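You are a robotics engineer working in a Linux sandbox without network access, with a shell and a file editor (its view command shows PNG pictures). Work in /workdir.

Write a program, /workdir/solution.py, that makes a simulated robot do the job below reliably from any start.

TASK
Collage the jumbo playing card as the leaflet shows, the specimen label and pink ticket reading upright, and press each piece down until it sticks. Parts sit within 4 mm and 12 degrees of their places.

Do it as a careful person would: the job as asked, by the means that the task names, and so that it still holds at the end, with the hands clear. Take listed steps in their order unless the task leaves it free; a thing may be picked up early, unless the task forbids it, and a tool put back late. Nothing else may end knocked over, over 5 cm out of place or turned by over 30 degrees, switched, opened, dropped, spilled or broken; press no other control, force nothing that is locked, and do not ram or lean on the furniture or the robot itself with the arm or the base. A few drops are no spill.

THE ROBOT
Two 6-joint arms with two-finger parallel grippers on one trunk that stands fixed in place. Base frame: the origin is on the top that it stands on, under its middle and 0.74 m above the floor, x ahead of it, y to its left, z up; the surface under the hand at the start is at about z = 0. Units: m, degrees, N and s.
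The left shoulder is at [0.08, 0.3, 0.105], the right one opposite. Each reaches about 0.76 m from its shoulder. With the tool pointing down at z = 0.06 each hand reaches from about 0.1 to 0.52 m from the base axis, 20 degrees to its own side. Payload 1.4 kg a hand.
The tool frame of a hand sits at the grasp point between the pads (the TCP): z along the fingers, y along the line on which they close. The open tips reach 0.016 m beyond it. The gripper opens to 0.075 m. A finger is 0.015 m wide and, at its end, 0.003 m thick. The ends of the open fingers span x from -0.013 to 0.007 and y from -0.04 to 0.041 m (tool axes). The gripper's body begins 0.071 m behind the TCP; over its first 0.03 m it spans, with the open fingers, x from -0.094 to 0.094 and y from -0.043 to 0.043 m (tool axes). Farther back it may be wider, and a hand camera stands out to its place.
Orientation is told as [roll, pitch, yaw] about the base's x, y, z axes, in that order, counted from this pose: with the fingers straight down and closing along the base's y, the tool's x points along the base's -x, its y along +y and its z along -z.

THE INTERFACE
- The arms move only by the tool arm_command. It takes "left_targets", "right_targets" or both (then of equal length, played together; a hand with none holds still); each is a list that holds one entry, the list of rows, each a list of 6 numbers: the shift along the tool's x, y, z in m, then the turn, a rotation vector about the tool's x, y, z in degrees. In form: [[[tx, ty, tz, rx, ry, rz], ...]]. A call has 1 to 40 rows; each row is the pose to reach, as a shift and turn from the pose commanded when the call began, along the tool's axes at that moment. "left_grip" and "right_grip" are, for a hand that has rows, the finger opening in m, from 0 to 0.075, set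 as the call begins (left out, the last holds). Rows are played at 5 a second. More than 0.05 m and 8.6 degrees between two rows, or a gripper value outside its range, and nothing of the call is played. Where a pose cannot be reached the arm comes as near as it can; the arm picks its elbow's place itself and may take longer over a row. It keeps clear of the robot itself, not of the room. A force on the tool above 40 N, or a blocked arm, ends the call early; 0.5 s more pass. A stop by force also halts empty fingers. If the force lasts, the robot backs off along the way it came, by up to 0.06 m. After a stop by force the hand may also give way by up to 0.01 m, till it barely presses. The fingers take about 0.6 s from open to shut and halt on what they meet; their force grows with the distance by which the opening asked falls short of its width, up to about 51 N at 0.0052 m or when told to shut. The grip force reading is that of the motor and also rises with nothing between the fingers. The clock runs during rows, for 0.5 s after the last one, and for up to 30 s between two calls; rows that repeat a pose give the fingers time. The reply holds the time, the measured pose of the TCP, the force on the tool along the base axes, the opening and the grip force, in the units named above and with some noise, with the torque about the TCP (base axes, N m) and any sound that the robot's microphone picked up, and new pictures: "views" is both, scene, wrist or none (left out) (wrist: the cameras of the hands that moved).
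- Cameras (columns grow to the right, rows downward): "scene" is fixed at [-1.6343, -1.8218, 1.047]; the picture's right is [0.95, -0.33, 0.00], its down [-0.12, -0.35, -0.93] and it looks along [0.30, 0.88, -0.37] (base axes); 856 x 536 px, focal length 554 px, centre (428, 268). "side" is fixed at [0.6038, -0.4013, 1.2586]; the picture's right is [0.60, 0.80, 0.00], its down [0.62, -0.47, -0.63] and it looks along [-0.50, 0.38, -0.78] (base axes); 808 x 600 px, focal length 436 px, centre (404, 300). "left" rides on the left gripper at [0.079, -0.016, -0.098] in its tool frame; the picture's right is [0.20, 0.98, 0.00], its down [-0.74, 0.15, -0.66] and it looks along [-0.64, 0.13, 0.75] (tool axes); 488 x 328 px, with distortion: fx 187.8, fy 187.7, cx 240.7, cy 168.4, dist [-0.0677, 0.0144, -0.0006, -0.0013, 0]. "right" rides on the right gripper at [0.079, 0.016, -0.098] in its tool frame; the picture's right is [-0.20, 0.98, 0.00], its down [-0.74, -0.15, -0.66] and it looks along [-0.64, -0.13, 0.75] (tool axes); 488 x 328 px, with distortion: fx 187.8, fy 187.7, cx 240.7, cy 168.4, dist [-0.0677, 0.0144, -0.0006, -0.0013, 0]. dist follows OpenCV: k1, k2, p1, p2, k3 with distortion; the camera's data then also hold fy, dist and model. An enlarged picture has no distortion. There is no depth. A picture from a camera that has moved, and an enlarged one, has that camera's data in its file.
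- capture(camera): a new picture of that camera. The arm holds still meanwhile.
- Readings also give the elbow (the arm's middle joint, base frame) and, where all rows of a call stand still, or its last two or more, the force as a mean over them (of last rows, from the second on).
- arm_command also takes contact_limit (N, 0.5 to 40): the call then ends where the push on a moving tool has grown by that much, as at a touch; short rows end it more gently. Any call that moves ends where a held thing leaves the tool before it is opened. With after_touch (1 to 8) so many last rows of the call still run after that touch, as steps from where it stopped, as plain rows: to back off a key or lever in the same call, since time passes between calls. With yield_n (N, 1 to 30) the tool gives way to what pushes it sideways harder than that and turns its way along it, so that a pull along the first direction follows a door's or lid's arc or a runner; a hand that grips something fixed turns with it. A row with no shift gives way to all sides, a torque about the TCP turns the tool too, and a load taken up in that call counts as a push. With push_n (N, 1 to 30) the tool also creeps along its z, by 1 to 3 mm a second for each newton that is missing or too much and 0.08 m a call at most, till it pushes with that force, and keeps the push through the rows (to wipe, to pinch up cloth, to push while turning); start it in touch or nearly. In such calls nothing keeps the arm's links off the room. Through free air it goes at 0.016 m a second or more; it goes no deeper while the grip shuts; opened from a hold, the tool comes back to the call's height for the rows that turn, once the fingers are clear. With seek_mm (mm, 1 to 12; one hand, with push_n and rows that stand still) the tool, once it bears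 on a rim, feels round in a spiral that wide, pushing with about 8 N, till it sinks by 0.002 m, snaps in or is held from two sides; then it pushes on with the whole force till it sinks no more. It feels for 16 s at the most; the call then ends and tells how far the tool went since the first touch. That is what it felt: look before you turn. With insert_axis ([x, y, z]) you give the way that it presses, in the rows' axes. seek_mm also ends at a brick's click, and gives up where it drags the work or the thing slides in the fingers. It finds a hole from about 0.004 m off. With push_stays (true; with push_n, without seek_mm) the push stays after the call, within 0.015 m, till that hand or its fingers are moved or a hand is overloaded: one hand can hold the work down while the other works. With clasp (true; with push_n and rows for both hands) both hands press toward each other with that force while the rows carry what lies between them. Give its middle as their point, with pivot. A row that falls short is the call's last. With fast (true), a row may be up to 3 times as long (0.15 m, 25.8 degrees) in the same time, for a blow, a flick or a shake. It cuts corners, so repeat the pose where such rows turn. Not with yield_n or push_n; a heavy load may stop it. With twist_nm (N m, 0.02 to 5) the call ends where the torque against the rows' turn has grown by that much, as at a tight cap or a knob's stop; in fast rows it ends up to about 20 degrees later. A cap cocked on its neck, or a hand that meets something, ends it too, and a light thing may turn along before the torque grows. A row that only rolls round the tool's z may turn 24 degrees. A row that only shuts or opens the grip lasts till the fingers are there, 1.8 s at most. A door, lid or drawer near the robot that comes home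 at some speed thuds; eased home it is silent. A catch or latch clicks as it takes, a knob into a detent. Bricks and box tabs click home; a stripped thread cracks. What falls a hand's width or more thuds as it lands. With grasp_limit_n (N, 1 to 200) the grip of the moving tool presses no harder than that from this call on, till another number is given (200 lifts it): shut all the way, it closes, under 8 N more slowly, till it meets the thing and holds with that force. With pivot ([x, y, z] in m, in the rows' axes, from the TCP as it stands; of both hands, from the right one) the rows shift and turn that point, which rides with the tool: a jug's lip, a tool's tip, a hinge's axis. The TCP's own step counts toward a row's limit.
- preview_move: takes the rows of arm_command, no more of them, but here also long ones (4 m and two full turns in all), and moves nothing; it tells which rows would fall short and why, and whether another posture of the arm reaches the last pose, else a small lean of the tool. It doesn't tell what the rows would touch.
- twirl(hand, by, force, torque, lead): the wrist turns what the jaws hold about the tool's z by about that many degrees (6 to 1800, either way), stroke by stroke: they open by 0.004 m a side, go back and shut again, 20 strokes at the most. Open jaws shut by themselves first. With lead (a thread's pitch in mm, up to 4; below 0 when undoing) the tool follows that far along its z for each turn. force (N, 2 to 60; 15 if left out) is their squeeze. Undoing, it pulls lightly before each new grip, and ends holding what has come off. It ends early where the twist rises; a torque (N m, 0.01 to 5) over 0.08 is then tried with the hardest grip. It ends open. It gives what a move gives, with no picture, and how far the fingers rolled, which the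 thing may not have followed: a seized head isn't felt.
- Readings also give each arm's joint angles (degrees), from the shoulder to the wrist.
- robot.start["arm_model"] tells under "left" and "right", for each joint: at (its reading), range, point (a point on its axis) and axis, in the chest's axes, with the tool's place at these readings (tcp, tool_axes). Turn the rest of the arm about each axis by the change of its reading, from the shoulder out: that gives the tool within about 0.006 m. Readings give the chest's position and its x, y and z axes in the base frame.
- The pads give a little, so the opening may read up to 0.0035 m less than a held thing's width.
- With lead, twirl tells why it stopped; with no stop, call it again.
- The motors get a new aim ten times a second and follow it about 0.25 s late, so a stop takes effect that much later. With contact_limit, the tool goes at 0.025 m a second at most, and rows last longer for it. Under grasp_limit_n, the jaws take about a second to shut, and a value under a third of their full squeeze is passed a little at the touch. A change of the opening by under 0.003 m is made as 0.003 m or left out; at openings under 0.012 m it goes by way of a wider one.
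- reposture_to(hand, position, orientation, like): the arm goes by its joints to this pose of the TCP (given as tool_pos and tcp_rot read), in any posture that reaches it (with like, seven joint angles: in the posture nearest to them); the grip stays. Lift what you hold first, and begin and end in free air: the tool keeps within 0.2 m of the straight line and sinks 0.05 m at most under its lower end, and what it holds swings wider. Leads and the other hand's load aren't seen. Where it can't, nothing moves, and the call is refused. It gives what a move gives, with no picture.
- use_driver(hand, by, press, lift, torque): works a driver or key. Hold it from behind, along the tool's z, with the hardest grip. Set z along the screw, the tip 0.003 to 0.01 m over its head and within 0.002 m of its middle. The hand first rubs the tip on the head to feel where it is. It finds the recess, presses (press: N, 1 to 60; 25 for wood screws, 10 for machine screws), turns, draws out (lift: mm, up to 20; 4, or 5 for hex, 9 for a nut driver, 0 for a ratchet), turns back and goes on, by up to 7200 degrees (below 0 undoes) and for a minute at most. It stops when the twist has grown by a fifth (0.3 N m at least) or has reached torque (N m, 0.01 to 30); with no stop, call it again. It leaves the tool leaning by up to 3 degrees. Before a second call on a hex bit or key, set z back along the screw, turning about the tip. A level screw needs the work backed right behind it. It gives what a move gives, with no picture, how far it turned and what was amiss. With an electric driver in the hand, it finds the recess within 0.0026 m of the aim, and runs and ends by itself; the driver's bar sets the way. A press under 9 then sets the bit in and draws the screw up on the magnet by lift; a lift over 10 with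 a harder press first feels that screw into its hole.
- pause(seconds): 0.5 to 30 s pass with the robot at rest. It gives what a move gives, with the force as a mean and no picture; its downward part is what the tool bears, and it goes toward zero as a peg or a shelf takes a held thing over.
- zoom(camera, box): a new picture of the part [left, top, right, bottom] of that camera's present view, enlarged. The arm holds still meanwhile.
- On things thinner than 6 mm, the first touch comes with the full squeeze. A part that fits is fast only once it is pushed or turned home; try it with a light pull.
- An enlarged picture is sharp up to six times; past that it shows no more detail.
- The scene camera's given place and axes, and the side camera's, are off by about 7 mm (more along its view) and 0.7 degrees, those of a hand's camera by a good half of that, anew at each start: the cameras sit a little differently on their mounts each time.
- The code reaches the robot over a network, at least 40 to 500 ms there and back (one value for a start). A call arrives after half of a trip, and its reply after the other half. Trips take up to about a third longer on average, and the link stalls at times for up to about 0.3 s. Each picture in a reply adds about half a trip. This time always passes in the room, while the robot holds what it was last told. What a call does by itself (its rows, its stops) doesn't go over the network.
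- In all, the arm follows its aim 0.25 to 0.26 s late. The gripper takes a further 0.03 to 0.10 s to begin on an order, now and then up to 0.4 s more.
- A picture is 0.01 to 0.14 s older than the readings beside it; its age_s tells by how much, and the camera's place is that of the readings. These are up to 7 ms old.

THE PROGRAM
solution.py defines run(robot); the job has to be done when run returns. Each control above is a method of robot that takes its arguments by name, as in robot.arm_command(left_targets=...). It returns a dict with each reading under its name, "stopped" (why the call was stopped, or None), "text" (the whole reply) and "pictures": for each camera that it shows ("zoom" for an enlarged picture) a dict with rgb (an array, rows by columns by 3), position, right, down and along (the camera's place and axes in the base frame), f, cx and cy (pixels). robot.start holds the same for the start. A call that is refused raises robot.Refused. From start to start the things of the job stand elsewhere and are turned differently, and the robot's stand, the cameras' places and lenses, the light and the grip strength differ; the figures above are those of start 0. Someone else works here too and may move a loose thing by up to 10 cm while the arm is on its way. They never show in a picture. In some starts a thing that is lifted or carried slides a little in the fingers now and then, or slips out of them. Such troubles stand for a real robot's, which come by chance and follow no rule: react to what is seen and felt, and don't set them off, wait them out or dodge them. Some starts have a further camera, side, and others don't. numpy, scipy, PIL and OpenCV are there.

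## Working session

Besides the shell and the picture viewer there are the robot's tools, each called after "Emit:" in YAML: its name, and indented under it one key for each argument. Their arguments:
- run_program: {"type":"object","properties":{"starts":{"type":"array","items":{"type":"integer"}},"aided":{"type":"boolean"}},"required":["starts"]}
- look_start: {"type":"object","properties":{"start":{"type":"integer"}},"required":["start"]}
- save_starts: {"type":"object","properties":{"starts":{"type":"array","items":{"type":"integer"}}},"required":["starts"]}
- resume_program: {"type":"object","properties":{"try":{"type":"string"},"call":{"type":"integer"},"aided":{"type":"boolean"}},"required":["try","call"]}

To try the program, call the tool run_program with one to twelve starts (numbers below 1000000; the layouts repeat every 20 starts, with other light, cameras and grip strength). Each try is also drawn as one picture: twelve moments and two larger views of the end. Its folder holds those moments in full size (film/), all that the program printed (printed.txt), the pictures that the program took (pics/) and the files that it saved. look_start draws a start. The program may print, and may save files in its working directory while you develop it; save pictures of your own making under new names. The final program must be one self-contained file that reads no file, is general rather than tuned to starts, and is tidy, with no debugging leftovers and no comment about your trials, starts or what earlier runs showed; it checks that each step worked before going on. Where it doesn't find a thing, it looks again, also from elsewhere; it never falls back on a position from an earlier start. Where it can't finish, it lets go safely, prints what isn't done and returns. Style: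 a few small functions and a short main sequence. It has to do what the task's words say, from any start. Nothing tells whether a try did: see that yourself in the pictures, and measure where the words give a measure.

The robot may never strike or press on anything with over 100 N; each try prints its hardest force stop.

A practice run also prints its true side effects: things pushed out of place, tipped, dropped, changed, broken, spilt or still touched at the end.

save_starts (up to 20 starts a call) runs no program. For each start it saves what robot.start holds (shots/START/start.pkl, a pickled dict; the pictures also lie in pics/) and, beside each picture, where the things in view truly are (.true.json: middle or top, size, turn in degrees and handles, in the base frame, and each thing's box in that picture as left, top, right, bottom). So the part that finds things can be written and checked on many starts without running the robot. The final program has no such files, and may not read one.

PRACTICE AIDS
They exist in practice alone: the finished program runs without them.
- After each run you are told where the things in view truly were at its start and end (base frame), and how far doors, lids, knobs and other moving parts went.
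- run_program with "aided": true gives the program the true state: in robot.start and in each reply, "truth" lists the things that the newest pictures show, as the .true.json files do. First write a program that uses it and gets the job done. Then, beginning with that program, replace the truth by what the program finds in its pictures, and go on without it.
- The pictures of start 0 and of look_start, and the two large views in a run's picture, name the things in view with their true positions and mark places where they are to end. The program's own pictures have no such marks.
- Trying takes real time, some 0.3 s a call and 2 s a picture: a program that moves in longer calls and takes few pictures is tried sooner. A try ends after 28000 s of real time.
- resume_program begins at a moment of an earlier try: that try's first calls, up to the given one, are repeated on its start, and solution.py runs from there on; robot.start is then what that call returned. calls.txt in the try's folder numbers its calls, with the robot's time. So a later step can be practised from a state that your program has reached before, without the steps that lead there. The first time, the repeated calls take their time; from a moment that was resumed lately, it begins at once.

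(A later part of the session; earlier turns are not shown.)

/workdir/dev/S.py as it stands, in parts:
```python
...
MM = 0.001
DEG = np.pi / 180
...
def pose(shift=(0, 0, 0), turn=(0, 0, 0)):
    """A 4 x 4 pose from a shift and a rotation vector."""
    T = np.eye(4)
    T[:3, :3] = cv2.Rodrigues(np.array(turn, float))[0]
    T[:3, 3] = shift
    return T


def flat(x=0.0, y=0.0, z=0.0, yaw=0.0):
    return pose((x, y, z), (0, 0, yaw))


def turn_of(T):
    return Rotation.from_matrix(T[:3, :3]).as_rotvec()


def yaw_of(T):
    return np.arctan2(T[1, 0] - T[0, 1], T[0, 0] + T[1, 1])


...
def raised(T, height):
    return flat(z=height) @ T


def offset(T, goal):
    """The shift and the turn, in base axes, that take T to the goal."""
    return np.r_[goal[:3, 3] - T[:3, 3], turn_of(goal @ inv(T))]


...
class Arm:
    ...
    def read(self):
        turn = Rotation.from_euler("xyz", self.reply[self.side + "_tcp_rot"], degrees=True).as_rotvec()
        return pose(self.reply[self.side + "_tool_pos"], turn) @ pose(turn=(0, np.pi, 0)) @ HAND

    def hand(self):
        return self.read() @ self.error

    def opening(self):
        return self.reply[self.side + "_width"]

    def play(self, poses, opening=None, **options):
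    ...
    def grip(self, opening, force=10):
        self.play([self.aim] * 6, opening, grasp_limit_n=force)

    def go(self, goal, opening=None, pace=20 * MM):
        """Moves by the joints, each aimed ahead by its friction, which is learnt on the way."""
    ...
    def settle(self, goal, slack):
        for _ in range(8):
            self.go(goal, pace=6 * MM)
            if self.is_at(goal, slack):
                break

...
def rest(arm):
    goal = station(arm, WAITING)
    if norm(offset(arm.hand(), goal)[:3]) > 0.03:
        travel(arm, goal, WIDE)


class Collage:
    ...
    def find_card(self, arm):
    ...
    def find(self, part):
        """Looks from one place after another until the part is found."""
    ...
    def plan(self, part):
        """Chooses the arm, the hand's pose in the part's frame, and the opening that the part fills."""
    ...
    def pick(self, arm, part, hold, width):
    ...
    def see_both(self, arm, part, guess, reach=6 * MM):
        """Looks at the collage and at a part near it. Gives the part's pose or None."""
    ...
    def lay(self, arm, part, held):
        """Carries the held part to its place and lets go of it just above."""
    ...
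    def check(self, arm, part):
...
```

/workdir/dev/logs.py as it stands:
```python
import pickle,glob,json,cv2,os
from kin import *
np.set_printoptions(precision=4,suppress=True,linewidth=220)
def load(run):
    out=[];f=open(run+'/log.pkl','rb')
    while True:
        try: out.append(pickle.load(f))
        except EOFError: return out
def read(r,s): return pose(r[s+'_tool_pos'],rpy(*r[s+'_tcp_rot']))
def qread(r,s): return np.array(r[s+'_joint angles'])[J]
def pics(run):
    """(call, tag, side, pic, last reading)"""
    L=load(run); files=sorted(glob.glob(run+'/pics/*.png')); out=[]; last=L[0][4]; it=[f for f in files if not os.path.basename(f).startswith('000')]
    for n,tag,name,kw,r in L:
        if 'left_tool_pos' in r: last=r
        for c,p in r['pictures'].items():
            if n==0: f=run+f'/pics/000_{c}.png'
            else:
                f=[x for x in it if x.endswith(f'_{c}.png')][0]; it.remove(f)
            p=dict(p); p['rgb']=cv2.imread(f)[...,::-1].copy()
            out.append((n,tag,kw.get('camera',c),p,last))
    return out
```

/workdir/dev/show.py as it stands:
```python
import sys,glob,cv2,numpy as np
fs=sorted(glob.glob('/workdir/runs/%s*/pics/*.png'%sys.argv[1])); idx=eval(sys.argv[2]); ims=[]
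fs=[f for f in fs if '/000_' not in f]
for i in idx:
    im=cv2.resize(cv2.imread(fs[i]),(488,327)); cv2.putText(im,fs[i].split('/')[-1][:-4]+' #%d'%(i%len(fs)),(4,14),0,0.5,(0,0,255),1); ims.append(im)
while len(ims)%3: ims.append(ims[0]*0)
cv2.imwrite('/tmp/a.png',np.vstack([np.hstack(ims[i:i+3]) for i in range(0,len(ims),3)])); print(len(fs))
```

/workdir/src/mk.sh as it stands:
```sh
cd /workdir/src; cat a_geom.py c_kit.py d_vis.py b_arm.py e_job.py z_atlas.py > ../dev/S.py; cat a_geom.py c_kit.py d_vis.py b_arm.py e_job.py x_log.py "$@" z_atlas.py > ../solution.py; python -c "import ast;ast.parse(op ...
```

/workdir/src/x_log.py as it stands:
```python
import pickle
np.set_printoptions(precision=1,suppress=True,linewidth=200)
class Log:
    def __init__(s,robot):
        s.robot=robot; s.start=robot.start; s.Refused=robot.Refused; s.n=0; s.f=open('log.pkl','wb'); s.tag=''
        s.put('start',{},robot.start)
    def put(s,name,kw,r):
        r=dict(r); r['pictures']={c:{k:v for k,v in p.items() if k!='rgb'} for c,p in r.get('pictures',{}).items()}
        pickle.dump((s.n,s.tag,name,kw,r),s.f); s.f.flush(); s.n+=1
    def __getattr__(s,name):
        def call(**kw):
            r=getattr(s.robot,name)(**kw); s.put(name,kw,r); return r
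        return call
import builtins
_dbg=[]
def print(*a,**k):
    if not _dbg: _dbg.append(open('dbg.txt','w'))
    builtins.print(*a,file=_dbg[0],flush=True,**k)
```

```bash
cd /workdir; cat runs/014_start0/dbg.txt
```

```text
mount left [-3.2  2.6 -1.8] 0.98
  spot playing card 0.57 0.97 [360.3  20.9   2.2] -91.0 2.7
card left [364.1  22.5   0. ] -90.96254348808617 error [  0.    0.  -12.8] [ 1.  -2.5 -0. ]
mount right [ 2.7  2.  -0.5] 0.97
  spot playing card 0.52 0.97 [365.7   3.   -3.4] -90.8 4.5
card right [371.    7.7   0. ] -90.76514487209226 error [  0.   -0.  -11.1] [ 2.9 -3.4  0.1]
  spot sky panel 0.70 0.04 [456.4 190.5   8.8] 172.3 1.4
  spot lace border 0.89 0.98 [263.9 184.7   9.6] -90.9 1.1
  spot script strip 0.86 0.96 [435.1 246.9   9.6] -91.0 0.6
  spot pink ticket 0.76 0.99 [329.8 238.7   9.3] -90.9 0.7
  spot specimen label 0.84 0.99 [328.6 158.6   9.7] -91.3 1.3
  spot cornflower 0.43 0.07 [464.3 170.4   8.8] -89.8 1.7
  spot finch 0.52 0.16 [304.9  44.4   7.9] 106.4 0.3
  spot wing 0.46 -0.01 [384.  162.9   6.7] 72.1 0.5
  spot number label 0.59 0.97 [290.8 299.4   8.5] -1.0 0.4
  spot white flower 0.52 0.13 [310.7  56.1   9.5] -156.1 0.7
  spot sky panel 0.95 0.97 [433.9 159.7   9.2] -90.9 0.9
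  spot leaf 0.44 0.73 [535.4  97.7   6. ] -119.5 1.9
  spot finch 0.63 0.16 [559.1 174.1   7.7] -34.3 0.5
  spot white flower 0.45 0.19 [409.7  54.5  10.8] -148.6 1.8
sky panel left [ 0.  0. 90.] call 30
   loose 0.97 [433.8 160.8   9.2] -90.9 tilt 0.7
   loose 0.97 [433.4 159.8   9.2] -91.1 tilt 0.8
   pick gap [ 0.3 -0.5 -6.8]
   loose 0.96 [433.3 159.9   9.5] -91.1 tilt 0.7
   pick gap [-0.2 -0.3  0.5]
   grip 55.599999999999994 56.00000000000001 8.4
   both 0.96 0.97 card moved [-0.2 -0.1 -0. ] fix [-0.3  0.2 -0.2] held [-0.6 -0.1  4.1] [ -0.   -0.7 -90.2] lift 2.0 gap [  1.    0.6 -16.8]
   both 0.96 0.97 card moved [-0.2  0.7  0. ] fix [-0.6 -0.   0.1] held [-0.6  0.2  4.3] [  0.   -0.6 -90.2] lift 2.2 gap [ 1.  -0.4 -4.9]
   both 0.96 0.97 card moved [-0.4 -0.5 -0.1] fix [-0.   0.1  0. ] held [-0.6  0.1  4.2] [ -0.   -0.7 -90.2] lift 2.1 gap [-0.6  0.1  0. ]
   both 0.97 0.97 card moved [ 0.  -0.4  0. ] fix [ 0.3 -0.2  0.1] 
   CHECK sky panel [ 0.1  0.5 -0.1] [-0.1 -0.2 -0. ]
   press  6 [ 1.7 -2.5  3.1] [0.1 0.2 0.6] [0.1 0.2 0. ] []
   press 12 [ 4.8 -4.   6.5] [ 0.1 -0.1  0.1] [-0.  0.  0.] []
   press 18 [ 3.9 -2.3  8.3] [ 0.  -0.4 -0.2] [-0.4 -0.4  0. ] []
   press 24 [ 3.8 -2.3  9.7] [ 0.  -0.6 -0.1] [-0.7 -0.6  0. ] []
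   press 30 [ 3.2 -1.1 11.7] [-0.1 -0.8 -0.4] [-1.  -0.8  0. ] []
   press 36 [ 2.7 -0.8 13.6] [ 0.2 -0.9 -0.9] [-1.3 -1.1  0. ] []
   press 42 [ 2.8  0.1 16.6] [-0.1 -1.3 -1.2] [-1.5 -1.2 -0. ] []
   press 48 [ 2.9 -0.3 19.1] [-0.1 -1.3 -1.5] [-1.8 -1.3 -0. ] []
   press 54 [ 2.4  1.2 19.1] [-0.1 -1.4 -1.8] [-2.  -1.3 -0. ] []
   press 60 [ 1.6  1.1 21. ] [ 0.  -1.6 -2.2] [-2.3 -1.4  0.1] []
   both 0.97 0.98 card moved [0.7 0.  0. ] fix [-0. -0. -0.] 
   CHECK sky panel [ 0.1  0.6 -0.2] [-0.  -0.2 -0.1]
lace border left [0. 0. 0.] call 72
   loose 0.96 [263.9 184.8   6.8] -91.2 tilt 3.1
   loose 0.99 [263.5 186.    7. ] -91.0 tilt 3.0
   pick gap [ 0.4 -0.2 -6.1]
   loose 0.99 [264.  186.2   6.8] -90.9 tilt 3.0
   pick gap [-0.2  0.6 -1. ]
   grip 11.2 12.0 12.6
   both 0.99 0.95 card moved [1.1 0.7 0.1] fix [ 1.8  2.3 -1.5] held [-0.7  0.2  2.3] [-1.4 -2.8 -0.1] lift 1.6 gap [  1.3   1.  -20.4]
   both 0.99 0.95 card moved [-1.1 -0.8 -0.1] fix [-0.6 -0.  -0. ] held [-0.7  0.   2.7] [-1.5 -2.7 -0. ] lift 1.6 gap [-1.6 -1.2 -5.4]
   both 0.99 0.95 card moved [-0.2 -0.4 -0.1] fix [0.3 0.1 0.1] held [-0.7  0.1  2.7] [-1.2 -2.9 -0.1] lift 1.6 gap [ 0.3 -0.2 -0.3]
   both 0.99 0.95 card moved [-0.3  0.1 -0. ] fix [-0.3 -0.   0. ] 
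   CHECK lace border [-0.3 -0.3 -0.2] [-0.  -0.2  0.3]
   press  6 [-0.6  0.8  0.3] [ 1.2 -1.4  0.7] [-0.2 -0.4 -0.1] []
   press 12 [ 2.1 -3.3  5.1] [ 1.9 -2.9  0. ] [-0.4 -0.6 -0.1] []
   press 18 [ 2.7 -3.6  9.3] [ 1.9 -3.  -0.2] [-0.6 -0.8 -0.2] []
   press 24 [ 1.2 -2.5 11. ] [ 2.3 -2.8 -0.5] [-0.7 -0.9 -0.1] []
   press 30 [ 0.6 -3.  13.8] [ 2.3 -3.  -0.8] [-1.  -1.2 -0.1] []
   press 36 [-0.8 -2.4 16.2] [ 2.4 -3.1 -1.2] [-1.1 -1.6 -0.3] []
   press 42 [-0.2 -2.3 17.9] [ 2.6 -2.9 -1.6] [-1.3 -1.8 -0.1] []
   press 48 [-1.  -2.4 20.6] [ 2.8 -2.9 -1.9] [-1.4 -2.  -0.2] []
   both 0.98 0.95 card moved [ 0.2 -0.6  0.1] fix [0.4 0.2 0. ] 
   CHECK lace border [-0.3 -0.3 -0.2] [-0.1 -0.2  0.2]
script strip left [ 0.  0. 90.] call 116
   loose 0.97 [434.4 248.8   9.8] -91.1 tilt 1.6
   loose 0.97 [434.9 248.5   9.7] -91.1 tilt 1.7
   pick gap [ 0.8 -0.2 -8.4]
   loose 0.97 [435.1 248.8   9.7] -91.0 tilt 1.7
   pick gap [0.4 0.6 0.9]
   grip 14.6 15.000000000000004 13.9
   both 0.90 0.94 card moved [0.5 0.3 0. ] fix [-1.4 -1.4 -2.4] held [0.4 0.  4.2] [ -0.5   1.7 -89.9] lift 6.0 gap [  0.7   0.3 -12.1]
   both 0.91 0.92 card moved [-0.2 -0.1 -0.1] fix [ 0.1 -0.  -0. ] held [ 0.5 -0.2  4.5] [ -0.5   1.8 -90. ] lift 6.3 gap [ 0.4 -0.4 -7.1]
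   both 0.90 0.95 card moved [-0.2 -0.  -0. ] fix [-0.2 -0.   0. ] held [0.5 0.5 4.4] [ -0.6   1.9 -89.9] lift 6.2 gap [ 0.3 -0.5 -0.6]
   both 0.97 0.96 card moved [-0.9 -0.7 -0.1] fix [-0.1 -0.1 -0.1] 
   CHECK script strip [-0.5 -0.3 -0.4] [ 0.1 -0.2 -0. ]
   press  6 [ 2.4 -1.8  3.1] [-0.5 -0.5  0.7] [-0.1  0.1 -0.1] []
   press 12 [ 3.8 -2.5  7. ] [-0.6 -0.6  0.4] [-0.1  0.  -0.1] []
   press 18 [ 4.7 -1.2  8.6] [-0.3 -0.8  0.3] [-0.3 -0.3 -0.1] []
   press 24 [ 2.8 -2.2 11. ] [-0.3 -0.9  0. ] [-0.5 -0.6 -0.1] []
   press 30 [ 2.7 -1.7 13.2] [-0.3 -1.1 -0.2] [-0.6 -0.8 -0.1] []
   press 36 [ 2.8 -0.9 15.5] [-0.6 -1.2 -1. ] [-0.9 -1.  -0.1] []
   press 42 [ 3.  -0.4 17.8] [-0.6 -1.4 -1.2] [-1.  -1.2 -0.1] []
   press 48 [ 2.3 -0.1 19.2] [-0.5 -1.5 -1.5] [-1.4 -1.5 -0.1] []
   press 54 [ 2.4  1.  21.1] [-0.6 -1.8 -1.8] [-1.6 -1.6 -0.1] []
   both 0.97 0.97 card moved [-0.3  0.1  0. ] fix [-0.1  0.  -0. ] 
   CHECK script strip [-0.5 -0.3 -0.3] [-0.  -0.3 -0. ]
```

View /workdir/runs/014_start0/film.png

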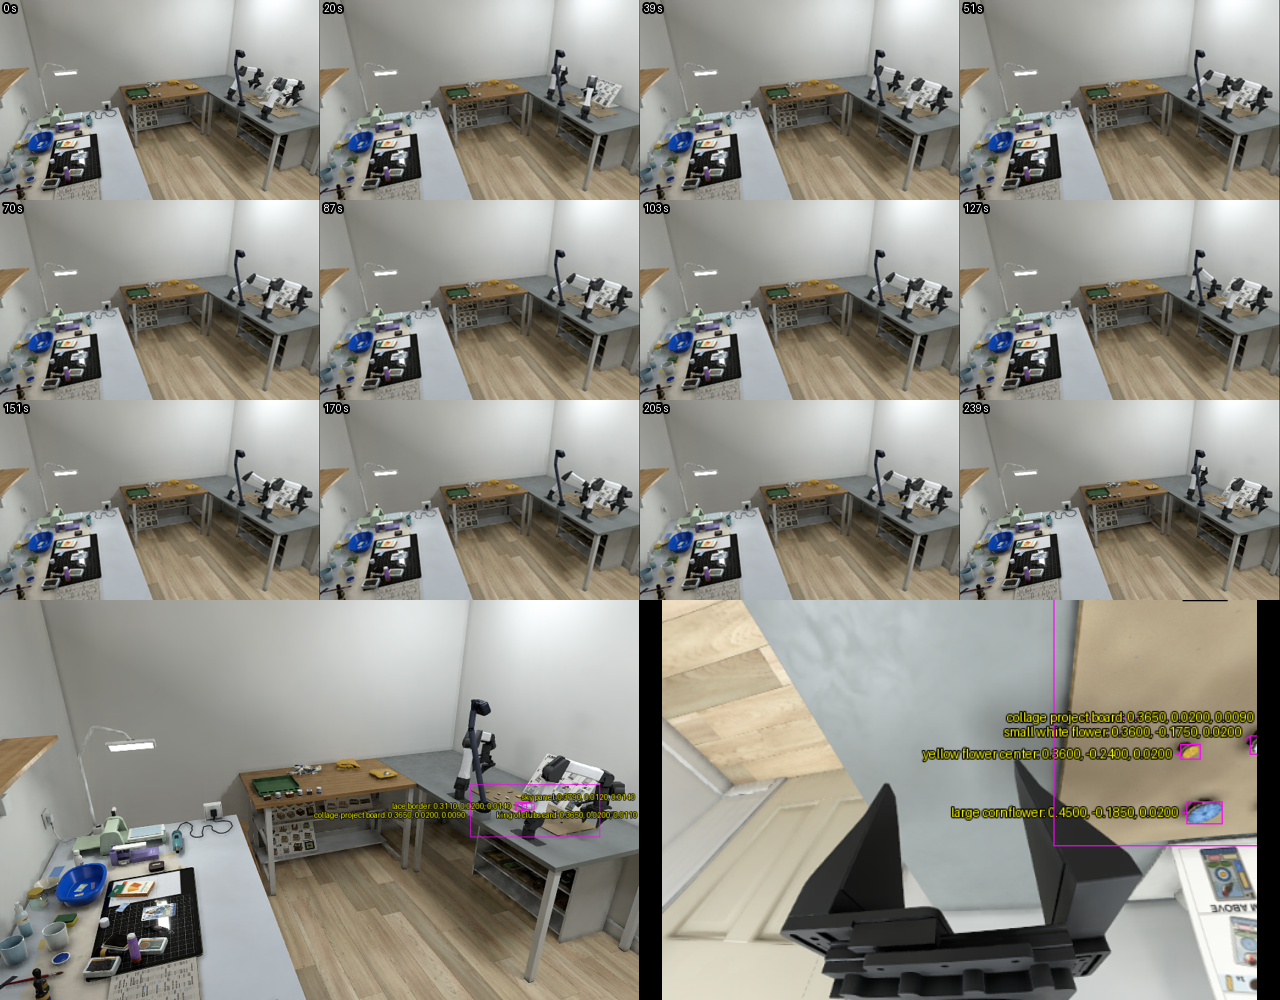

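```bash
cd /workdir/dev; python - <<'E'
import vis
L=vis.load('../runs/014_start0')
for n,t,name,kw,r in L[56:70]:
    if n in (60,64,66): print(n,name,r['text'][:1500]); print([k for k in r])
print([t for t in L[-4][4].get('truth',[])][:3])
for n,t,name,kw,r in L:
    for l in r.get('text','').split('\n'):
        if 'sound' in l.lower() or 'heard' in l.lower(): print(n,l)
E
ls ../runs/003_start14/pics | head -40; ls ../runs/002_start1/pics | head -30; ls ../pics
```

```text
60 arm_command t: 92.4
left_tool_pos: [0.3767, 0.0141, 0.0332]
left_tcp_rot: [-1.8, 1.8, -0.9]
left_wrist_force: [3.8, -2.3, 9.7]
left_mean force: [3.96, -1.83, 10.55]
left_torque: [0.06, 0.05, -0.01]
left_width: 0.0
left_gripper_force: 13.7
left_joint angles: [37.6, 46.1, 0.0, 61.3, 72.9, 87.5, 36.7]
left_elbow: [0.227, 0.172, 0.2879]
right_tool_pos: [0.3009, -0.4379, 0.1165]
right_tcp_rot: [-2.8, 3.2, -0.3]
right_wrist_force: [0.2, -0.9, 0.2]
right_mean force: [0.25, -0.15, -0.18]
right_torque: [-0.03, -0.03, -0.03]
right_width: 0.0749
right_gripper_force: 0.1
right_joint angles: [-23.9, 11.3, 0.0, 94.7, 75.8, 93.8, -23.6]
right_elbow: [0.1262, -0.3289, 0.364]
left joints allow a turn about the tool's z of: [160.0, -80.0]
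chest position: [-0.0, 0.0001, 0.105]
chest axes: [[1.0, 0.0, 0.0001], [0.0, 1.0, 0.0], [-0.0001, 0.0, 1.0]]
['stopped', 'text', 't', 'left_tool_pos', 'left_tcp_rot', 'left_wrist_force', 'left_mean force', 'left_torque', 'left_width', 'left_gripper_force', 'left_joint angles', 'left_elbow', 'right_tool_pos', 'right_tcp_rot', 'right_wrist_force', 'right_mean force', 'right_torque', 'right_width', 'right_gripper_force', 'right_joint angles', 'right_elbow', "left joints allow a turn about the tool's z of", 'chest position', 'chest axes', 'truth', 'pictures']
64 arm_command t: 97.8
left_tool_pos: [0.3762, 0.0139, 0.0318]
left_tcp_rot: [-2.9, 1.1, -1.0]
left_wrist_force: [2.9, -0.3, 19.1]
left_mean force: [2.51, 0.28, 18.08]
left_torque: [0.05, 0.04, -0.01]
left_width: 0.0
left_gripper_force: 13.6
left_joint angles: [37.5, 44.7, 0.0, 64.0, 70.5, 87.0, 36.5]
left_elbow: [0.2231, 0.175, 0.2931]
right_tool_pos: [0.3009, -0.4379, 0.1165]
right_tcp_rot: [-2.8, 3.2, -0.3]
right_wrist_force: [0.0, 0.2, 0.1]
right_mean force: [0.14, -0.04, 0.11]
right_torque: [-0.02, 0.0, 0.0]
right_width: 0.0749
right_gripper_force: 0.0
right_joint angles: [-23.9, 11.3, 0.0, 94.7, 75.8, 93.8, -23.6]
right_elbow: [0.1262, -0.3289, 0.364]
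left joints allow a turn about the tool's z of: [160.0, -80.0]
chest position: [-0.0, 0.0001, 0.105]
chest axes: [[1.0, 0.0, 0.0002], [0.0, 1.0, 0.0], [-0.0002, 0.0, 1.0]]
['stopped', 'text', 't', 'left_tool_pos', 'left_tcp_rot', 'left_wrist_force', 'left_mean force', 'left_torque', 'left_width', 'left_gripper_force', 'left_joint angles', 'left_elbow', 'right_tool_pos', 'right_tcp_rot', 'right_wrist_force', 'right_mean force', 'right_torque', 'right_width', 'right_gripper_force', 'right_joint angles', 'right_elbow', "left joints allow a turn about the tool's z of", 'chest position', 'chest axes', 'truth', 'pictures']
66 arm_command t: 100.6
left_tool_pos: [0.3763, 0.0139, 0.0311]
left_tcp_rot: [-3.4, 1.0, -0.9]
left_wrist_force: [1.6, 1.1, 21.0]
left_mean force: [1.77, 1.58, 21.44]
left_torque: [0.06, 0.02, -0.01]
left_width: 0.0
left_gripper_force: 13.3
left_joint angles: [37.3, 44.2, 0.0, 65.0, 69.6, 86.6, 36.4]
left_elbow: [0.2218, 0.176, 0.2939]
right_tool_pos: [0.3009, -0.4379, 0.1165]
right_tcp_rot: [-2.8, 3.2, -0.3]
right_wrist_force: [0.3, 0.7, 0.5]
right_mean force: [0.02, 0.19, 0.03]
right_torque: [0.03, 0.0, -0.04]
right_width: 0.0749
right_gripper_force: 0.1
right_joint angles: [-23.9, 11.3, 0.0, 94.7, 75.8, 93.8, -23.6]
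right_elbow: [0.1262, -0.3289, 0.364]
left joints allow a turn about the tool's z of: [160.0, -80.0]
chest position: [-0.0, 0.0001, 0.105]
chest axes: [[1.0, 0.0, 0.0003], [0.0, 1.0, 0.0], [-0.0003, 0.0, 1.0]]
['stopped', 'text', 't', 'left_tool_pos', 'left_tcp_rot', 'left_wrist_force', 'left_mean force', 'left_torque', 'left_width', 'left_gripper_force', 'left_joint angles', 'left_elbow', 'right_tool_pos', 'right_tcp_rot', 'right_wrist_force', 'right_mean force', 'right_torque', 'right_width', 'right_gripper_force', 'right_joint angles', 'right_elbow', "left joints allow a turn about the tool's z of", 'chest position', 'chest axes', 'truth', 'pictures']
[{'name': 'sky panel', 'centre': [0.379, 0.012, 0.014], 'size': [0.056, 0.084, 0.004], 'yaw': -90.0, 'tilt': 0, 'foot_top_z': [0.012, 0.016]}, {'name': 'blue script strip', 'centre': [0.37, 0.052, 0.014], 'size': [0.015, 0.069, 0.004], 'yaw': -90.0, 'tilt': 0, 'foot_top_z': [0.012, 0.016]}, {'name': 'lace border', 'centre': [0.311, 0.02, 0.014], 'size': [0.08, 0.012, 0.004], 'yaw': -90.0, 'tilt': 0, 'foot_top_z': [0.012, 0.016]}]
000_left.json
000_left.png
000_right.json
000_right.png
000_scene.json
000_scene.png
000_side.json
000_side.png
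001_zoom.json
001_zoom.png
002_zoom.json
002_zoom.png
004_left.json
004_left.png
005_zoom.json
005_zoom.png
006_zoom.json
006_zoom.png
007_zoom.json
007_zoom.png
008_zoom.json
008_zoom.png
000_left.json
000_left.png
000_right.json
000_right.png
000_scene.json
000_scene.png
000_side.json
000_side.png
```

```bash
cd /workdir/dev; python show.py 003 "range(6)"; ls ../runs/004_start14/pics | wc -l;  ls ../runs/005_start14/pics | wc -l; ls ../runs/006_start11/pics | wc -l
```

```text
7
36
68
100
```

View /tmp/a.png

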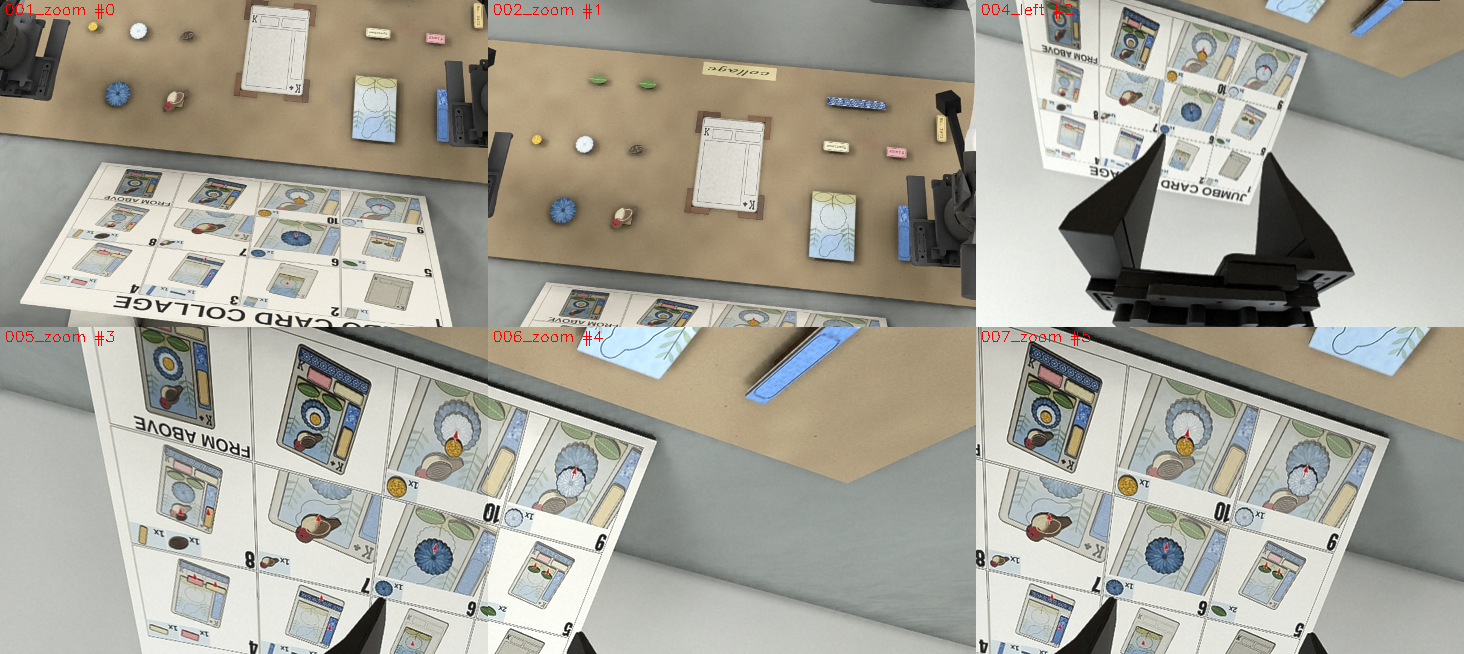

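```bash
cd /workdir/src; cat > x_t5.py <<'E'
def push(c,arm,part,depth,hold=5):
    top=arm.card@part.pose; goal=flat(*top[:3,3],yaw_of(arm.hand()))
    arm.go(raised(goal,8*MM),0); arm.grip(0,30); arm.settle(raised(goal,1.5*MM),1*MM); touch=arm.aim
    arm.play([arm.aim]*3); f0=np.array(arm.reply[arm.side+'_mean force'])
    arm.play([raised(touch,-d) for d in np.linspace(0,depth,int(depth/0.004)+2)[1:]]+[raised(touch,-depth)]*hold)
    print('PUSH',depth*1e3,f0,np.array(arm.reply[arm.side+'_mean force']),offset(goal,arm.hand())[:3]*1e3,[k for k in arm.reply if 'sound' in k])
    arm.play([raised(touch,-depth*s) for s in(0.75,0.5,0.25,0)]); arm.go(raised(goal,15*MM),pace=5*MM)
def run(robot):
    robot=Log(robot)
    c=Collage(robot)
    for arm in c.arms: c.find_card(arm)
    for part in c.parts[:2]:
        robot.tag=part.name
        c.find(part)
        arm,hold,width=c.plan(part); print(part.name,arm.side,turn_of(hold)/DEG,'call',robot.n)
        held=c.pick(arm,part,hold,width)
        for depth in (0,6,10,15,21,28,38,55):
            c.lay(arm,part,held); c.check(arm,part)
            if depth: push(c,arm,part,depth*MM)
            held=c.pick(arm,part,hold@flat(z=0.7*MM),width); h0=arm.hand()
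            arm.go(raised(h0,10*MM),pace=3*MM); arm.play([arm.aim]*3)
            T=c.see_both(arm,part,arm.hand()@held); up=(inv(arm.card)@T)[2,3]-part.place[2,3]
            print('\nTUG',part.name,depth,'rose %.1f hand %.1f'%(up*1e3,(arm.hand()[2,3]-h0[2,3])*1e3),arm.reply[arm.side+'_mean force'],'call',robot.n)
            if up<1.5*MM: break
        arm.grip(arm.opening()+9*MM); arm.go(raised(arm.hand(),14*MM),pace=4*MM); c.check(arm,part)
        c.stuck.append((part,part.pose))
    for a in c.arms: rest(a)
E
sh mk.sh x_t5.py
```

```text
(no output)
```

Emit:
run_program:
  starts: [0,5]
  aided: true

```text
start 0: the program crashed; ended at 104 s after 69 calls; force stops 0; side effects: cg panel is still touched; picture: runs/015_start0/film.png
truly, at the start (base frame, m): sky panel middle [0.435, 0.16, 0.02], turned -90.0 degrees; blue script strip middle [0.435, 0.25, 0.02], turned -90.0 degrees; lace border middle [0.265, 0.185, 0.02], turned -90.0 degrees; specimen label middle [0.33, 0.16, 0.02], turned -90.0 degrees; pink ticket middle [0.33, 0.24, 0.02], turned -90.0 degrees; finch cutout middle [0.45, -0.104, 0.02], turned -90.0 degrees; large cornflower middle [0.45, -0.185, 0.02], turned -90.0 degrees; leaf cutout middle [0.265, -0.175, 0.02], turned -90.0 degrees; bird number label middle [0.29, 0.3, 0.02], turned 0.0 degrees; wing cutout middle [0.36, -0.105, 0.02], turned -70.0 degrees; small white flower middle [0.36, -0.175, 0.02], turned -90.0 degrees; yellow flower center middle [0.36, -0.24, 0.02], turned -90.0 degrees; king of clubs card middle [0.365, 0.02, 0.011], turned -90.0 degrees; collage project board middle [0.365, 0.02, 0.009], turned -90.0 degrees; collage leaflet middle [0.629, 0.03, 0.133], turned -90.0 degrees
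truly, at the end (base frame, m): sky panel middle [0.381, 0.013, 0.04], turned -91.0 degrees; blue script strip middle [0.435, 0.25, 0.02], turned -90.0 degrees; lace border middle [0.265, 0.185, 0.02], turned -90.0 degrees; specimen label middle [0.33, 0.16, 0.02], turned -90.0 degrees; pink ticket middle [0.33, 0.24, 0.02], turned -90.0 degrees; finch cutout middle [0.45, -0.104, 0.02], turned -90.0 degrees; large cornflower middle [0.45, -0.185, 0.02], turned -90.0 degrees; leaf cutout middle [0.265, -0.175, 0.02], turned -90.0 degrees; bird number label middle [0.29, 0.3, 0.02], turned 0.0 degrees; small white flower middle [0.36, -0.175, 0.02], turned -90.0 degrees; yellow flower center middle [0.36, -0.24, 0.02], turned -90.0 degrees; king of clubs card middle [0.368, 0.02, 0.037], turned -91.0 degrees; collage project board middle [0.365, 0.02, 0.009], turned -90.0 degrees; collage leaflet middle [0.629, 0.03, 0.133], turned -90.0 degrees
Traceback (most recent call last):
  File "solution.py", line 737, in run
    c.lay(arm,part,held); c.check(arm,part)
    ~~~~~^^^^^^^^^^^^^^^
  File "solution.py", line 661, in lay
    T = self.see_both(arm, part, arm.hand() @ held)
  File "solution.py", line 643, in see_both
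    raise Trouble("the card is not where it lay")
<run_path>.Trouble: the card is not where it lay

start 5: the program crashed; ended at 117 s after 62 calls; force stops 0; side effects: cg card is still touched; cg panel is still touched; picture: runs/015_start5/film.png
truly, at the start (base frame, m): sky panel middle [0.435, 0.11, 0.02], turned -90.0 degrees; blue script strip middle [0.435, 0.2, 0.02], turned -90.0 degrees; lace border middle [0.265, 0.135, 0.02], turned -90.0 degrees; specimen label middle [0.33, 0.11, 0.02], turned -90.0 degrees; pink ticket middle [0.33, 0.19, 0.02], turned -90.0 degrees; finch cutout middle [0.45, -0.154, 0.02], turned -90.0 degrees; large cornflower middle [0.45, -0.235, 0.02], turned -90.0 degrees; bird number label middle [0.29, 0.25, 0.02], turned 0.0 degrees; wing cutout middle [0.36, -0.155, 0.02], turned -70.0 degrees; small white flower middle [0.36, -0.225, 0.02], turned -90.0 degrees; yellow flower center middle [0.36, -0.29, 0.02], turned -90.0 degrees; king of clubs card middle [0.365, -0.03, 0.011], turned -90.0 degrees; collage project board middle [0.365, -0.03, 0.009], turned -90.0 degrees; collage leaflet middle [0.629, -0.036, 0.133], turned -90.0 degrees
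truly, at the end (base frame, m): sky panel middle [0.379, -0.038, 0.026], turned -90.0 degrees; blue script strip middle [0.435, 0.2, 0.02], turned -90.0 degrees; lace border middle [0.265, 0.135, 0.02], turned -90.0 degrees; specimen label middle [0.33, 0.11, 0.02], turned -90.0 degrees; pink ticket middle [0.33, 0.19, 0.02], turned -90.0 degrees; finch cutout middle [0.45, -0.154, 0.02], turned -90.0 degrees; large cornflower middle [0.45, -0.235, 0.02], turned -90.0 degrees; leaf cutout middle [0.265, -0.225, 0.02], turned -90.0 degrees; bird number label middle [0.29, 0.25, 0.02], turned 0.0 degrees; wing cutout middle [0.36, -0.155, 0.02], turned -70.0 degrees; small white flower middle [0.36, -0.225, 0.02], turned -90.0 degrees; yellow flower center middle [0.36, -0.29, 0.02], turned -90.0 degrees; king of clubs card middle [0.365, -0.031, 0.023], turned -90.0 degrees; collage project board middle [0.365, -0.03, 0.009], turned -90.0 degrees; collage leaflet middle [0.629, -0.036, 0.133], turned -90.0 degrees
Traceback (most recent call last):
  File "solution.py", line 741, in run
    T=c.see_both(arm,part,arm.hand()@held); up=(inv(arm.card)@T)[2,3]-part.place[2,3]
  File "solution.py", line 643, in see_both
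    raise Trouble("the card is not where it lay")
<run_path>.Trouble: the card is not where it lay
```

```bash
cd /workdir; for s in 0 5; do echo == $s; grep -v spot runs/015_start$s/dbg.txt; done
```

```text
== 0
mount left [-3.2  2.6 -1.8] 0.98
card left [364.1  22.5   0. ] -90.96254348808617 error [  0.    0.  -12.8] [ 1.  -2.5 -0. ]
mount right [ 2.7  2.  -0.5] 0.97
card right [371.4   7.3   0. ] -90.8365754450772 error [  0.   -0.  -11.2] [ 2.9 -3.4  0.1]
sky panel left [ 0.  0. 90.] call 29
   loose 0.97 [433.7 160.6   9.2] -90.9 tilt 0.8
   loose 0.97 [433.4 160.3   9.2] -91.0 tilt 0.7
   pick gap [ 0.3  0.5 -8.6]
   loose 0.96 [433.6 160.9   9.3] -90.9 tilt 0.8
   pick gap [ 0.5 -0.1  1.2]
   grip 55.599999999999994 56.00000000000001 8.3
   both 0.96 0.97 card moved [-0.7  0.  -0.1] fix [-0.9  0.2 -0.1] held [0.3 0.2 5. ] [ -0.   -0.8 -90. ] lift 3.0 gap [  0.3   0.  -15.9]
   both 0.96 0.97 card moved [0.4 0.3 0. ] fix [0.  0.1 0.1] held [0.7 0.3 5. ] [ -0.   -0.8 -89.9] lift 3.0 gap [ 0.7 -0.4 -6.1]
   both 0.96 0.97 card moved [-0.1 -0.7  0. ] fix [-0.3 -0.1  0. ] held [ 0.6 -0.   5.1] [  0.   -0.9 -89.9] lift 3.1 gap [ 0.6 -0.5  0.9]
   both 0.97 0.98 card moved [-0.4 -0.  -0.1] fix [ 0.4 -0.1  0. ] 
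   CHECK sky panel [-0.5 -0.7 -0.1] [-0.1 -0.2  0.1]
   loose 0.97 [375.9  14.6   3.7] -90.9 tilt 0.2
   loose 0.97 [375.1  13.8   3.8] -91.1 tilt 0.1
   pick gap [ 0.2 -1.  -6.7]
   loose 0.97 [375.2  13.5   3.6] -91.1 tilt 0.1
   pick gap [ 0.9 -0.4 -0.5]
   grip 55.4 56.00000000000001 8.4
   both 0.96 0.78 card moved [ 0.7 -1.4 -1.2] fix [-7.1  4.6 -2. ] 
TUG sky panel 0 rose 1.8 hand 2.1 [2.36, -1.89, 0.67] call 68
== 5
mount left [ 4.5  1.4 -4.7] 0.97
card left [362.6 -30.4   0. ] -91.04849424527167 error [  0.    0.  -12.9] [ 1.7 -0.8  0. ]
mount right [-3.5  1.7  9.3] 0.95
card right [368.9 -18.6   0. ] -87.53675466826984 error [ -0.   -0.  -15.6] [-1.  -0.3  0. ]
sky panel left [ 4.7 -4.7 89.9] call 30
   loose 0.97 [436.1 108.7   9. ] -91.2 tilt 0.6
   loose 0.97 [436.2 109.    9.1] -91.2 tilt 0.5
   pick gap [ 0.2  0.3 -9.3]
   loose 0.97 [435.8 108.5   9.2] -91.2 tilt 0.6
   pick gap [-0.8 -0.3 -0.9]
   grip 55.5 56.00000000000001 8.2
   both 0.96 0.97 card moved [ 2.2 -0.2 -0.1] fix [-1.3  0.1  0. ] held [-0.7  0.   2.6] [ -4.5   4.1 -90. ] lift 1.6 gap [  2.   -1.5 -15.6]
   both 0.97 0.97 card moved [ 0.4 -0.2  0. ] fix [ 0.4  0.1 -0.1] held [-0.3 -0.4  2.8] [ -4.6   4.  -89.9] lift 1.6 gap [-0.6 -0.4 -7.4]
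   both 0.96 0.97 card moved [0. 0. 0.] fix [ 0.1 -0.1 -0. ] held [-0.1 -0.5  2.9] [ -4.5   3.9 -89.9] lift 1.6 gap [-0.4 -0.3 -1.1]
   both 0.97 0.97 card moved [-0.4 -0.1 -0.1] fix [-0.2 -0.2  0.1] 
   CHECK sky panel [-0.3  0.4 -0.1] [-0.1 -0.1 -0. ]
   loose 0.97 [377.7 -38.9   4. ] -91.3 tilt 0.2
   loose 0.97 [377.4 -39.7   3.8] -91.3 tilt 0.2
   pick gap [ 0.6 -1.9 -8.7]
   loose 0.97 [377.3 -40.2   4. ] -91.4 tilt 0.1
   pick gap [-0.7 -0.3 -0.5]
   grip 55.199999999999996 56.00000000000001 14.3
```

```bash
cd /workdir/src; cat > x_t5.py <<'E'
def push(c,arm,part,depth,hold=5):
    top=arm.card@part.pose; goal=flat(*top[:3,3],yaw_of(arm.hand()))
    arm.go(raised(goal,8*MM),0); arm.grip(0,30); arm.settle(raised(goal,1.5*MM),1*MM); touch=arm.aim
    arm.play([arm.aim]*3); f0=np.array(arm.reply[arm.side+'_mean force'])
    arm.play([raised(touch,-d) for d in np.linspace(0,depth,int(depth/0.004)+2)[1:]]+[raised(touch,-depth)]*hold)
    print('PUSH',depth*1e3,f0,np.array(arm.reply[arm.side+'_mean force']),offset(goal,arm.hand())[:3]*1e3,[k for k in arm.reply if 'sound' in k])
    arm.play([raised(touch,-depth*s) for s in(0.75,0.5,0.25,0)]); arm.go(raised(goal,15*MM),pace=5*MM)
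def shove(c,arm,part,hold,width,sg,depth):
    start=arm.card@part.pose@hold@flat(y=-sg*(width/2+6*MM),z=1.3*MM)
    arm.go(raised(start,12*MM),0); arm.grip(0,30); arm.settle(raised(start,4*MM),1*MM); arm.settle(start,0.7*MM)
    arm.play([arm.aim]*3); f0=np.array(arm.reply[arm.side+'_mean force']); a=arm.aim
    arm.play([a@flat(y=sg*d) for d in np.linspace(0,depth,int(depth/0.002)+2)[1:]]+[a@flat(y=sg*depth)]*4)
    print('SHOVE',part.name,depth*1e3,f0,np.array(arm.reply[arm.side+'_mean force']),(inv(start)@arm.hand())[:3,3]*1e3,[k for k in arm.reply if 'sound' in k])
    arm.play([a@flat(y=sg*depth*s) for s in(0.75,0.5,0.25,0)]); arm.go(raised(start,16*MM),pace=5*MM)
    return norm(c.check(arm,part)[:2])
def run(robot):
    robot=Log(robot)
    c=Collage(robot)
    for arm in c.arms: c.find_card(arm)
    for part,pre in((c.parts[3],0),(c.parts[2],10)):
        robot.tag=part.name
        c.find(part); part.grips=[0]
        arm,hold,width=c.plan(part); print(part.name,arm.side,turn_of(hold)/DEG,'call',robot.n)
        held=c.pick(arm,part,hold,width)
        c.lay(arm,part,held); c.check(arm,part)
        if pre: push(c,arm,part,pre*MM)
        for d in (8,13,20,30):
            if shove(c,arm,part,hold,width,1,d*MM)>2.5*MM: break
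        c.stuck.append((part,part.pose))
    for a in c.arms: rest(a)
E
sh mk.sh x_t5.py
```

```text
(no output)
```

Emit:
run_program:
  starts: [0]
  aided: true

```text
start 0: the program ran to its end; ended at 254 s after 162 calls; force stops 0; side effects: none; picture: runs/016_start0/film.png
truly, at the start (base frame, m): sky panel middle [0.435, 0.16, 0.02], turned -90.0 degrees; blue script strip middle [0.435, 0.25, 0.02], turned -90.0 degrees; lace border middle [0.265, 0.185, 0.02], turned -90.0 degrees; specimen label middle [0.33, 0.16, 0.02], turned -90.0 degrees; pink ticket middle [0.33, 0.24, 0.02], turned -90.0 degrees; finch cutout middle [0.45, -0.104, 0.02], turned -90.0 degrees; large cornflower middle [0.45, -0.185, 0.02], turned -90.0 degrees; leaf cutout middle [0.265, -0.175, 0.02], turned -90.0 degrees; bird number label middle [0.29, 0.3, 0.02], turned 0.0 degrees; wing cutout middle [0.36, -0.105, 0.02], turned -70.0 degrees; small white flower middle [0.36, -0.175, 0.02], turned -90.0 degrees; yellow flower center middle [0.36, -0.24, 0.02], turned -90.0 degrees; king of clubs card middle [0.365, 0.02, 0.011], turned -90.0 degrees; collage project board middle [0.365, 0.02, 0.009], turned -90.0 degrees; collage leaflet middle [0.629, 0.03, 0.133], turned -90.0 degrees
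truly, at the end (base frame, m): sky panel middle [0.435, 0.16, 0.02], turned -90.0 degrees; blue script strip middle [0.371, 0.059, 0.014], turned -88.0 degrees; lace border middle [0.265, 0.185, 0.02], turned -90.0 degrees; specimen label middle [0.33, 0.16, 0.02], turned -90.0 degrees; pink ticket middle [0.327, 0.012, 0.014], turned -91.0 degrees; finch cutout middle [0.45, -0.104, 0.02], turned -90.0 degrees; large cornflower middle [0.45, -0.185, 0.02], turned -90.0 degrees; leaf cutout middle [0.265, -0.175, 0.02], turned -90.0 degrees; bird number label middle [0.29, 0.3, 0.02], turned 0.0 degrees; small white flower middle [0.36, -0.175, 0.02], turned -90.0 degrees; yellow flower center middle [0.36, -0.24, 0.02], turned -90.0 degrees; king of clubs card middle [0.365, 0.021, 0.011], turned -90.0 degrees; collage project board middle [0.365, 0.02, 0.009], turned -90.0 degrees
```

```bash
cd /workdir; grep -E "SHOVE|PUSH|CHECK|lift|call" $(ls -d runs/* | tail -1)/dbg.txt | cut -c1-200
```

```text
pink ticket left [ 0.  0. 90.] call 24
   both 0.97 0.98 card moved [-0.4 -1.  -0.1] fix [-0.7  0.1 -0.1] held [1.3 0.1 2.8] [  0.6  -0.7 -89.9] lift 1.6 gap [ -0.9  -1.1 -17.3]
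   both 0.97 0.98 card moved [ 0.1 -0.2  0. ] fix [-0.4  0.1  0. ] held [0.9 0.2 3.6] [  0.6  -0.5 -90. ] lift 1.6 gap [-0.5 -0.4 -5.6]
   both 0.97 0.98 card moved [-0.4 -0.3 -0.1] fix [-0.  0. -0.] held [0.8 0.3 3.3] [  0.8  -0.4 -89.7] lift 1.6 gap [-0.4  0.2  0.4]
   CHECK pink ticket [ 0.2  0.1 -0.1] [-0.2  0.1 -0.1]
SHOVE pink ticket 8.0 [-1.1  0.9 -0.2] [ 3.8 -4.5  2.7] [ 0.2  2.3 -0.9] []
   CHECK pink ticket [ 0.2  0.1 -0.1] [ 0.   0.  -0.2]
SHOVE pink ticket 13.000000000000002 [-0.7  0.6 -0.2] [ 3.1 -5.3  2.1] [ 0.1  4.3 -1.4] []
   CHECK pink ticket [ 0.2  0.1 -0.1] [ 0.   0.1 -0.2]
SHOVE pink ticket 20.0 [-0.5  0.1 -0.3] [ 3.5 -4.8  1.7] [-0.1 10.4 -1.1] []
   CHECK pink ticket [-6.4  0.4 -0.1] [ 0.1 -0.1 -0.8]
script strip left [ 0.  0. 90.] call 84
   both 0.92 0.95 card moved [-1.5  0.6  0.1] fix [ 0.3 -0.1  0.1] held [1.  0.6 3.7] [  0.4  -1.2 -90.6] lift 1.6 gap [ -0.9  -1.1 -16.6]
   both 0.92 0.96 card moved [-0.5 -1.  -0.1] fix [ 0.1  0.1 -0. ] held [ 1.2 -0.   3.5] [  0.4  -1.4 -90.5] lift 1.6 gap [ 0.2 -1.3 -3.6]
   both 0.91 0.97 card moved [0.1 0.3 0. ] fix [-0.3  0.   0. ] held [1.  0.2 3.7] [  0.3  -1.3 -90.5] lift 1.6 gap [-0.2 -0.4  0.1]
   CHECK script strip [-0.6  0.  -0.2] [-0.1 -0.   0.3]
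PUSH 10.0 [ 0.9 -0.6 -0.1] [ 3.4 -2.   4. ] [ 1.3 -2.  -0.2] []
SHOVE script strip 8.0 [-1.1  0.9 -0.4] [ 3.9 -4.6  2.4] [-0.6  2.  -1.4] []
   CHECK script strip [-0.6  0.  -0.1] [-0.  -0.1  0.3]
SHOVE script strip 13.000000000000002 [ 0.5 -0.1 -0.1] [ 4.2 -4.4  1.9] [-0.1  4.5 -1.2] []
   CHECK script strip [-0.6  0.  -0.2] [-0.  -0.2  0.3]
SHOVE script strip 20.0 [-2.1  1.1 -0.6] [ 3.6 -6.   2.1] [ 0.1  5.2 -1. ] []
   CHECK script strip [-0.6 -0.2  0.2] [-0.2 -0.2  0.3]
SHOVE script strip 30.0 [-1.3  1.  -1. ] [ 3.6 -7.1  1. ] [ 1.   5.3 -0.9] []
   CHECK script strip [-7.3 -0.1 -0.2] [-0.   0.   2.4]
```

```bash
cd /workdir/src; python - <<'E'
s=open('x_t5.py').read()
s=s.replace("((c.parts[3],0),(c.parts[2],10))","((c.parts[2],55),(c.parts[3],55),(c.parts[0],0))").replace("for d in (8,13,20,30):","for d in ((22,30,40,55,70) if pre else (16,22,30)):").replace("int(depth/0.002)+2)[1:]]+[a@flat(y=sg*depth)]*4","int(depth/0.003)+2)[1:]]+[a@flat(y=sg*depth)]*10")
s=s.replace("shove(c,arm,part,hold,width,1,d*MM)","shove(c,arm,part,hold,width,1 if pre else -1,d*MM)").replace("((c.parts[2],55),(c.parts[3],55),(c.parts[0],0))","((c.parts[3],55),(c.parts[2],55))")
open('x_t5.py','w').write(s)
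E
sh mk.sh x_t5.py
```

```text
(no output)
```

Emit:
run_program:
  starts: [0]
  aided: true

```text
start 0: the program crashed; ended at 267 s after 169 calls; force stops 0; side effects: none; picture: runs/017_start0/film.png
truly, at the start (base frame, m): sky panel middle [0.435, 0.16, 0.02], turned -90.0 degrees; blue script strip middle [0.435, 0.25, 0.02], turned -90.0 degrees; lace border middle [0.265, 0.185, 0.02], turned -90.0 degrees; specimen label middle [0.33, 0.16, 0.02], turned -90.0 degrees; pink ticket middle [0.33, 0.24, 0.02], turned -90.0 degrees; finch cutout middle [0.45, -0.104, 0.02], turned -90.0 degrees; large cornflower middle [0.45, -0.185, 0.02], turned -90.0 degrees; leaf cutout middle [0.265, -0.175, 0.02], turned -90.0 degrees; bird number label middle [0.29, 0.3, 0.02], turned 0.0 degrees; wing cutout middle [0.36, -0.105, 0.02], turned -70.0 degrees; small white flower middle [0.36, -0.175, 0.02], turned -90.0 degrees; yellow flower center middle [0.36, -0.24, 0.02], turned -90.0 degrees; king of clubs card middle [0.365, 0.02, 0.011], turned -90.0 degrees; collage project board middle [0.365, 0.02, 0.009], turned -90.0 degrees; collage leaflet middle [0.629, 0.03, 0.133], turned -90.0 degrees
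truly, at the end (base frame, m): sky panel middle [0.435, 0.16, 0.02], turned -90.0 degrees; blue script strip middle [0.372, 0.07, 0.014], turned -89.0 degrees; lace border middle [0.265, 0.185, 0.02], turned -90.0 degrees; specimen label middle [0.33, 0.16, 0.02], turned -90.0 degrees; pink ticket middle [0.327, 0.011, 0.014], turned -91.0 degrees; finch cutout middle [0.45, -0.104, 0.02], turned -90.0 degrees; large cornflower middle [0.45, -0.185, 0.02], turned -90.0 degrees; leaf cutout middle [0.265, -0.175, 0.02], turned -90.0 degrees; bird number label middle [0.29, 0.3, 0.02], turned 0.0 degrees; small white flower middle [0.36, -0.175, 0.02], turned -90.0 degrees; yellow flower center middle [0.36, -0.24, 0.02], turned -90.0 degrees; king of clubs card middle [0.365, 0.021, 0.011], turned -90.0 degrees; collage project board middle [0.365, 0.02, 0.009], turned -90.0 degrees; collage leaflet middle [0.629, 0.03, 0.133], turned -90.0 degrees
Traceback (most recent call last):
  File "solution.py", line 747, in run
    if shove(c,arm,part,hold,width,1 if pre else -1,d*MM)>2.5*MM: break
       ~~~~~^^^^^^^^^^^^^^^^^^^^^^^^^^^^^^^^^^^^^^^^^^^^^
  File "solution.py", line 734, in shove
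    return norm(c.check(arm,part)[:2])
                ~~~~~~~^^^^^^^^^^
  File "solution.py", line 680, in check
    raise Trouble("it is not in its place")
<run_path>.Trouble: it is not in its place
```

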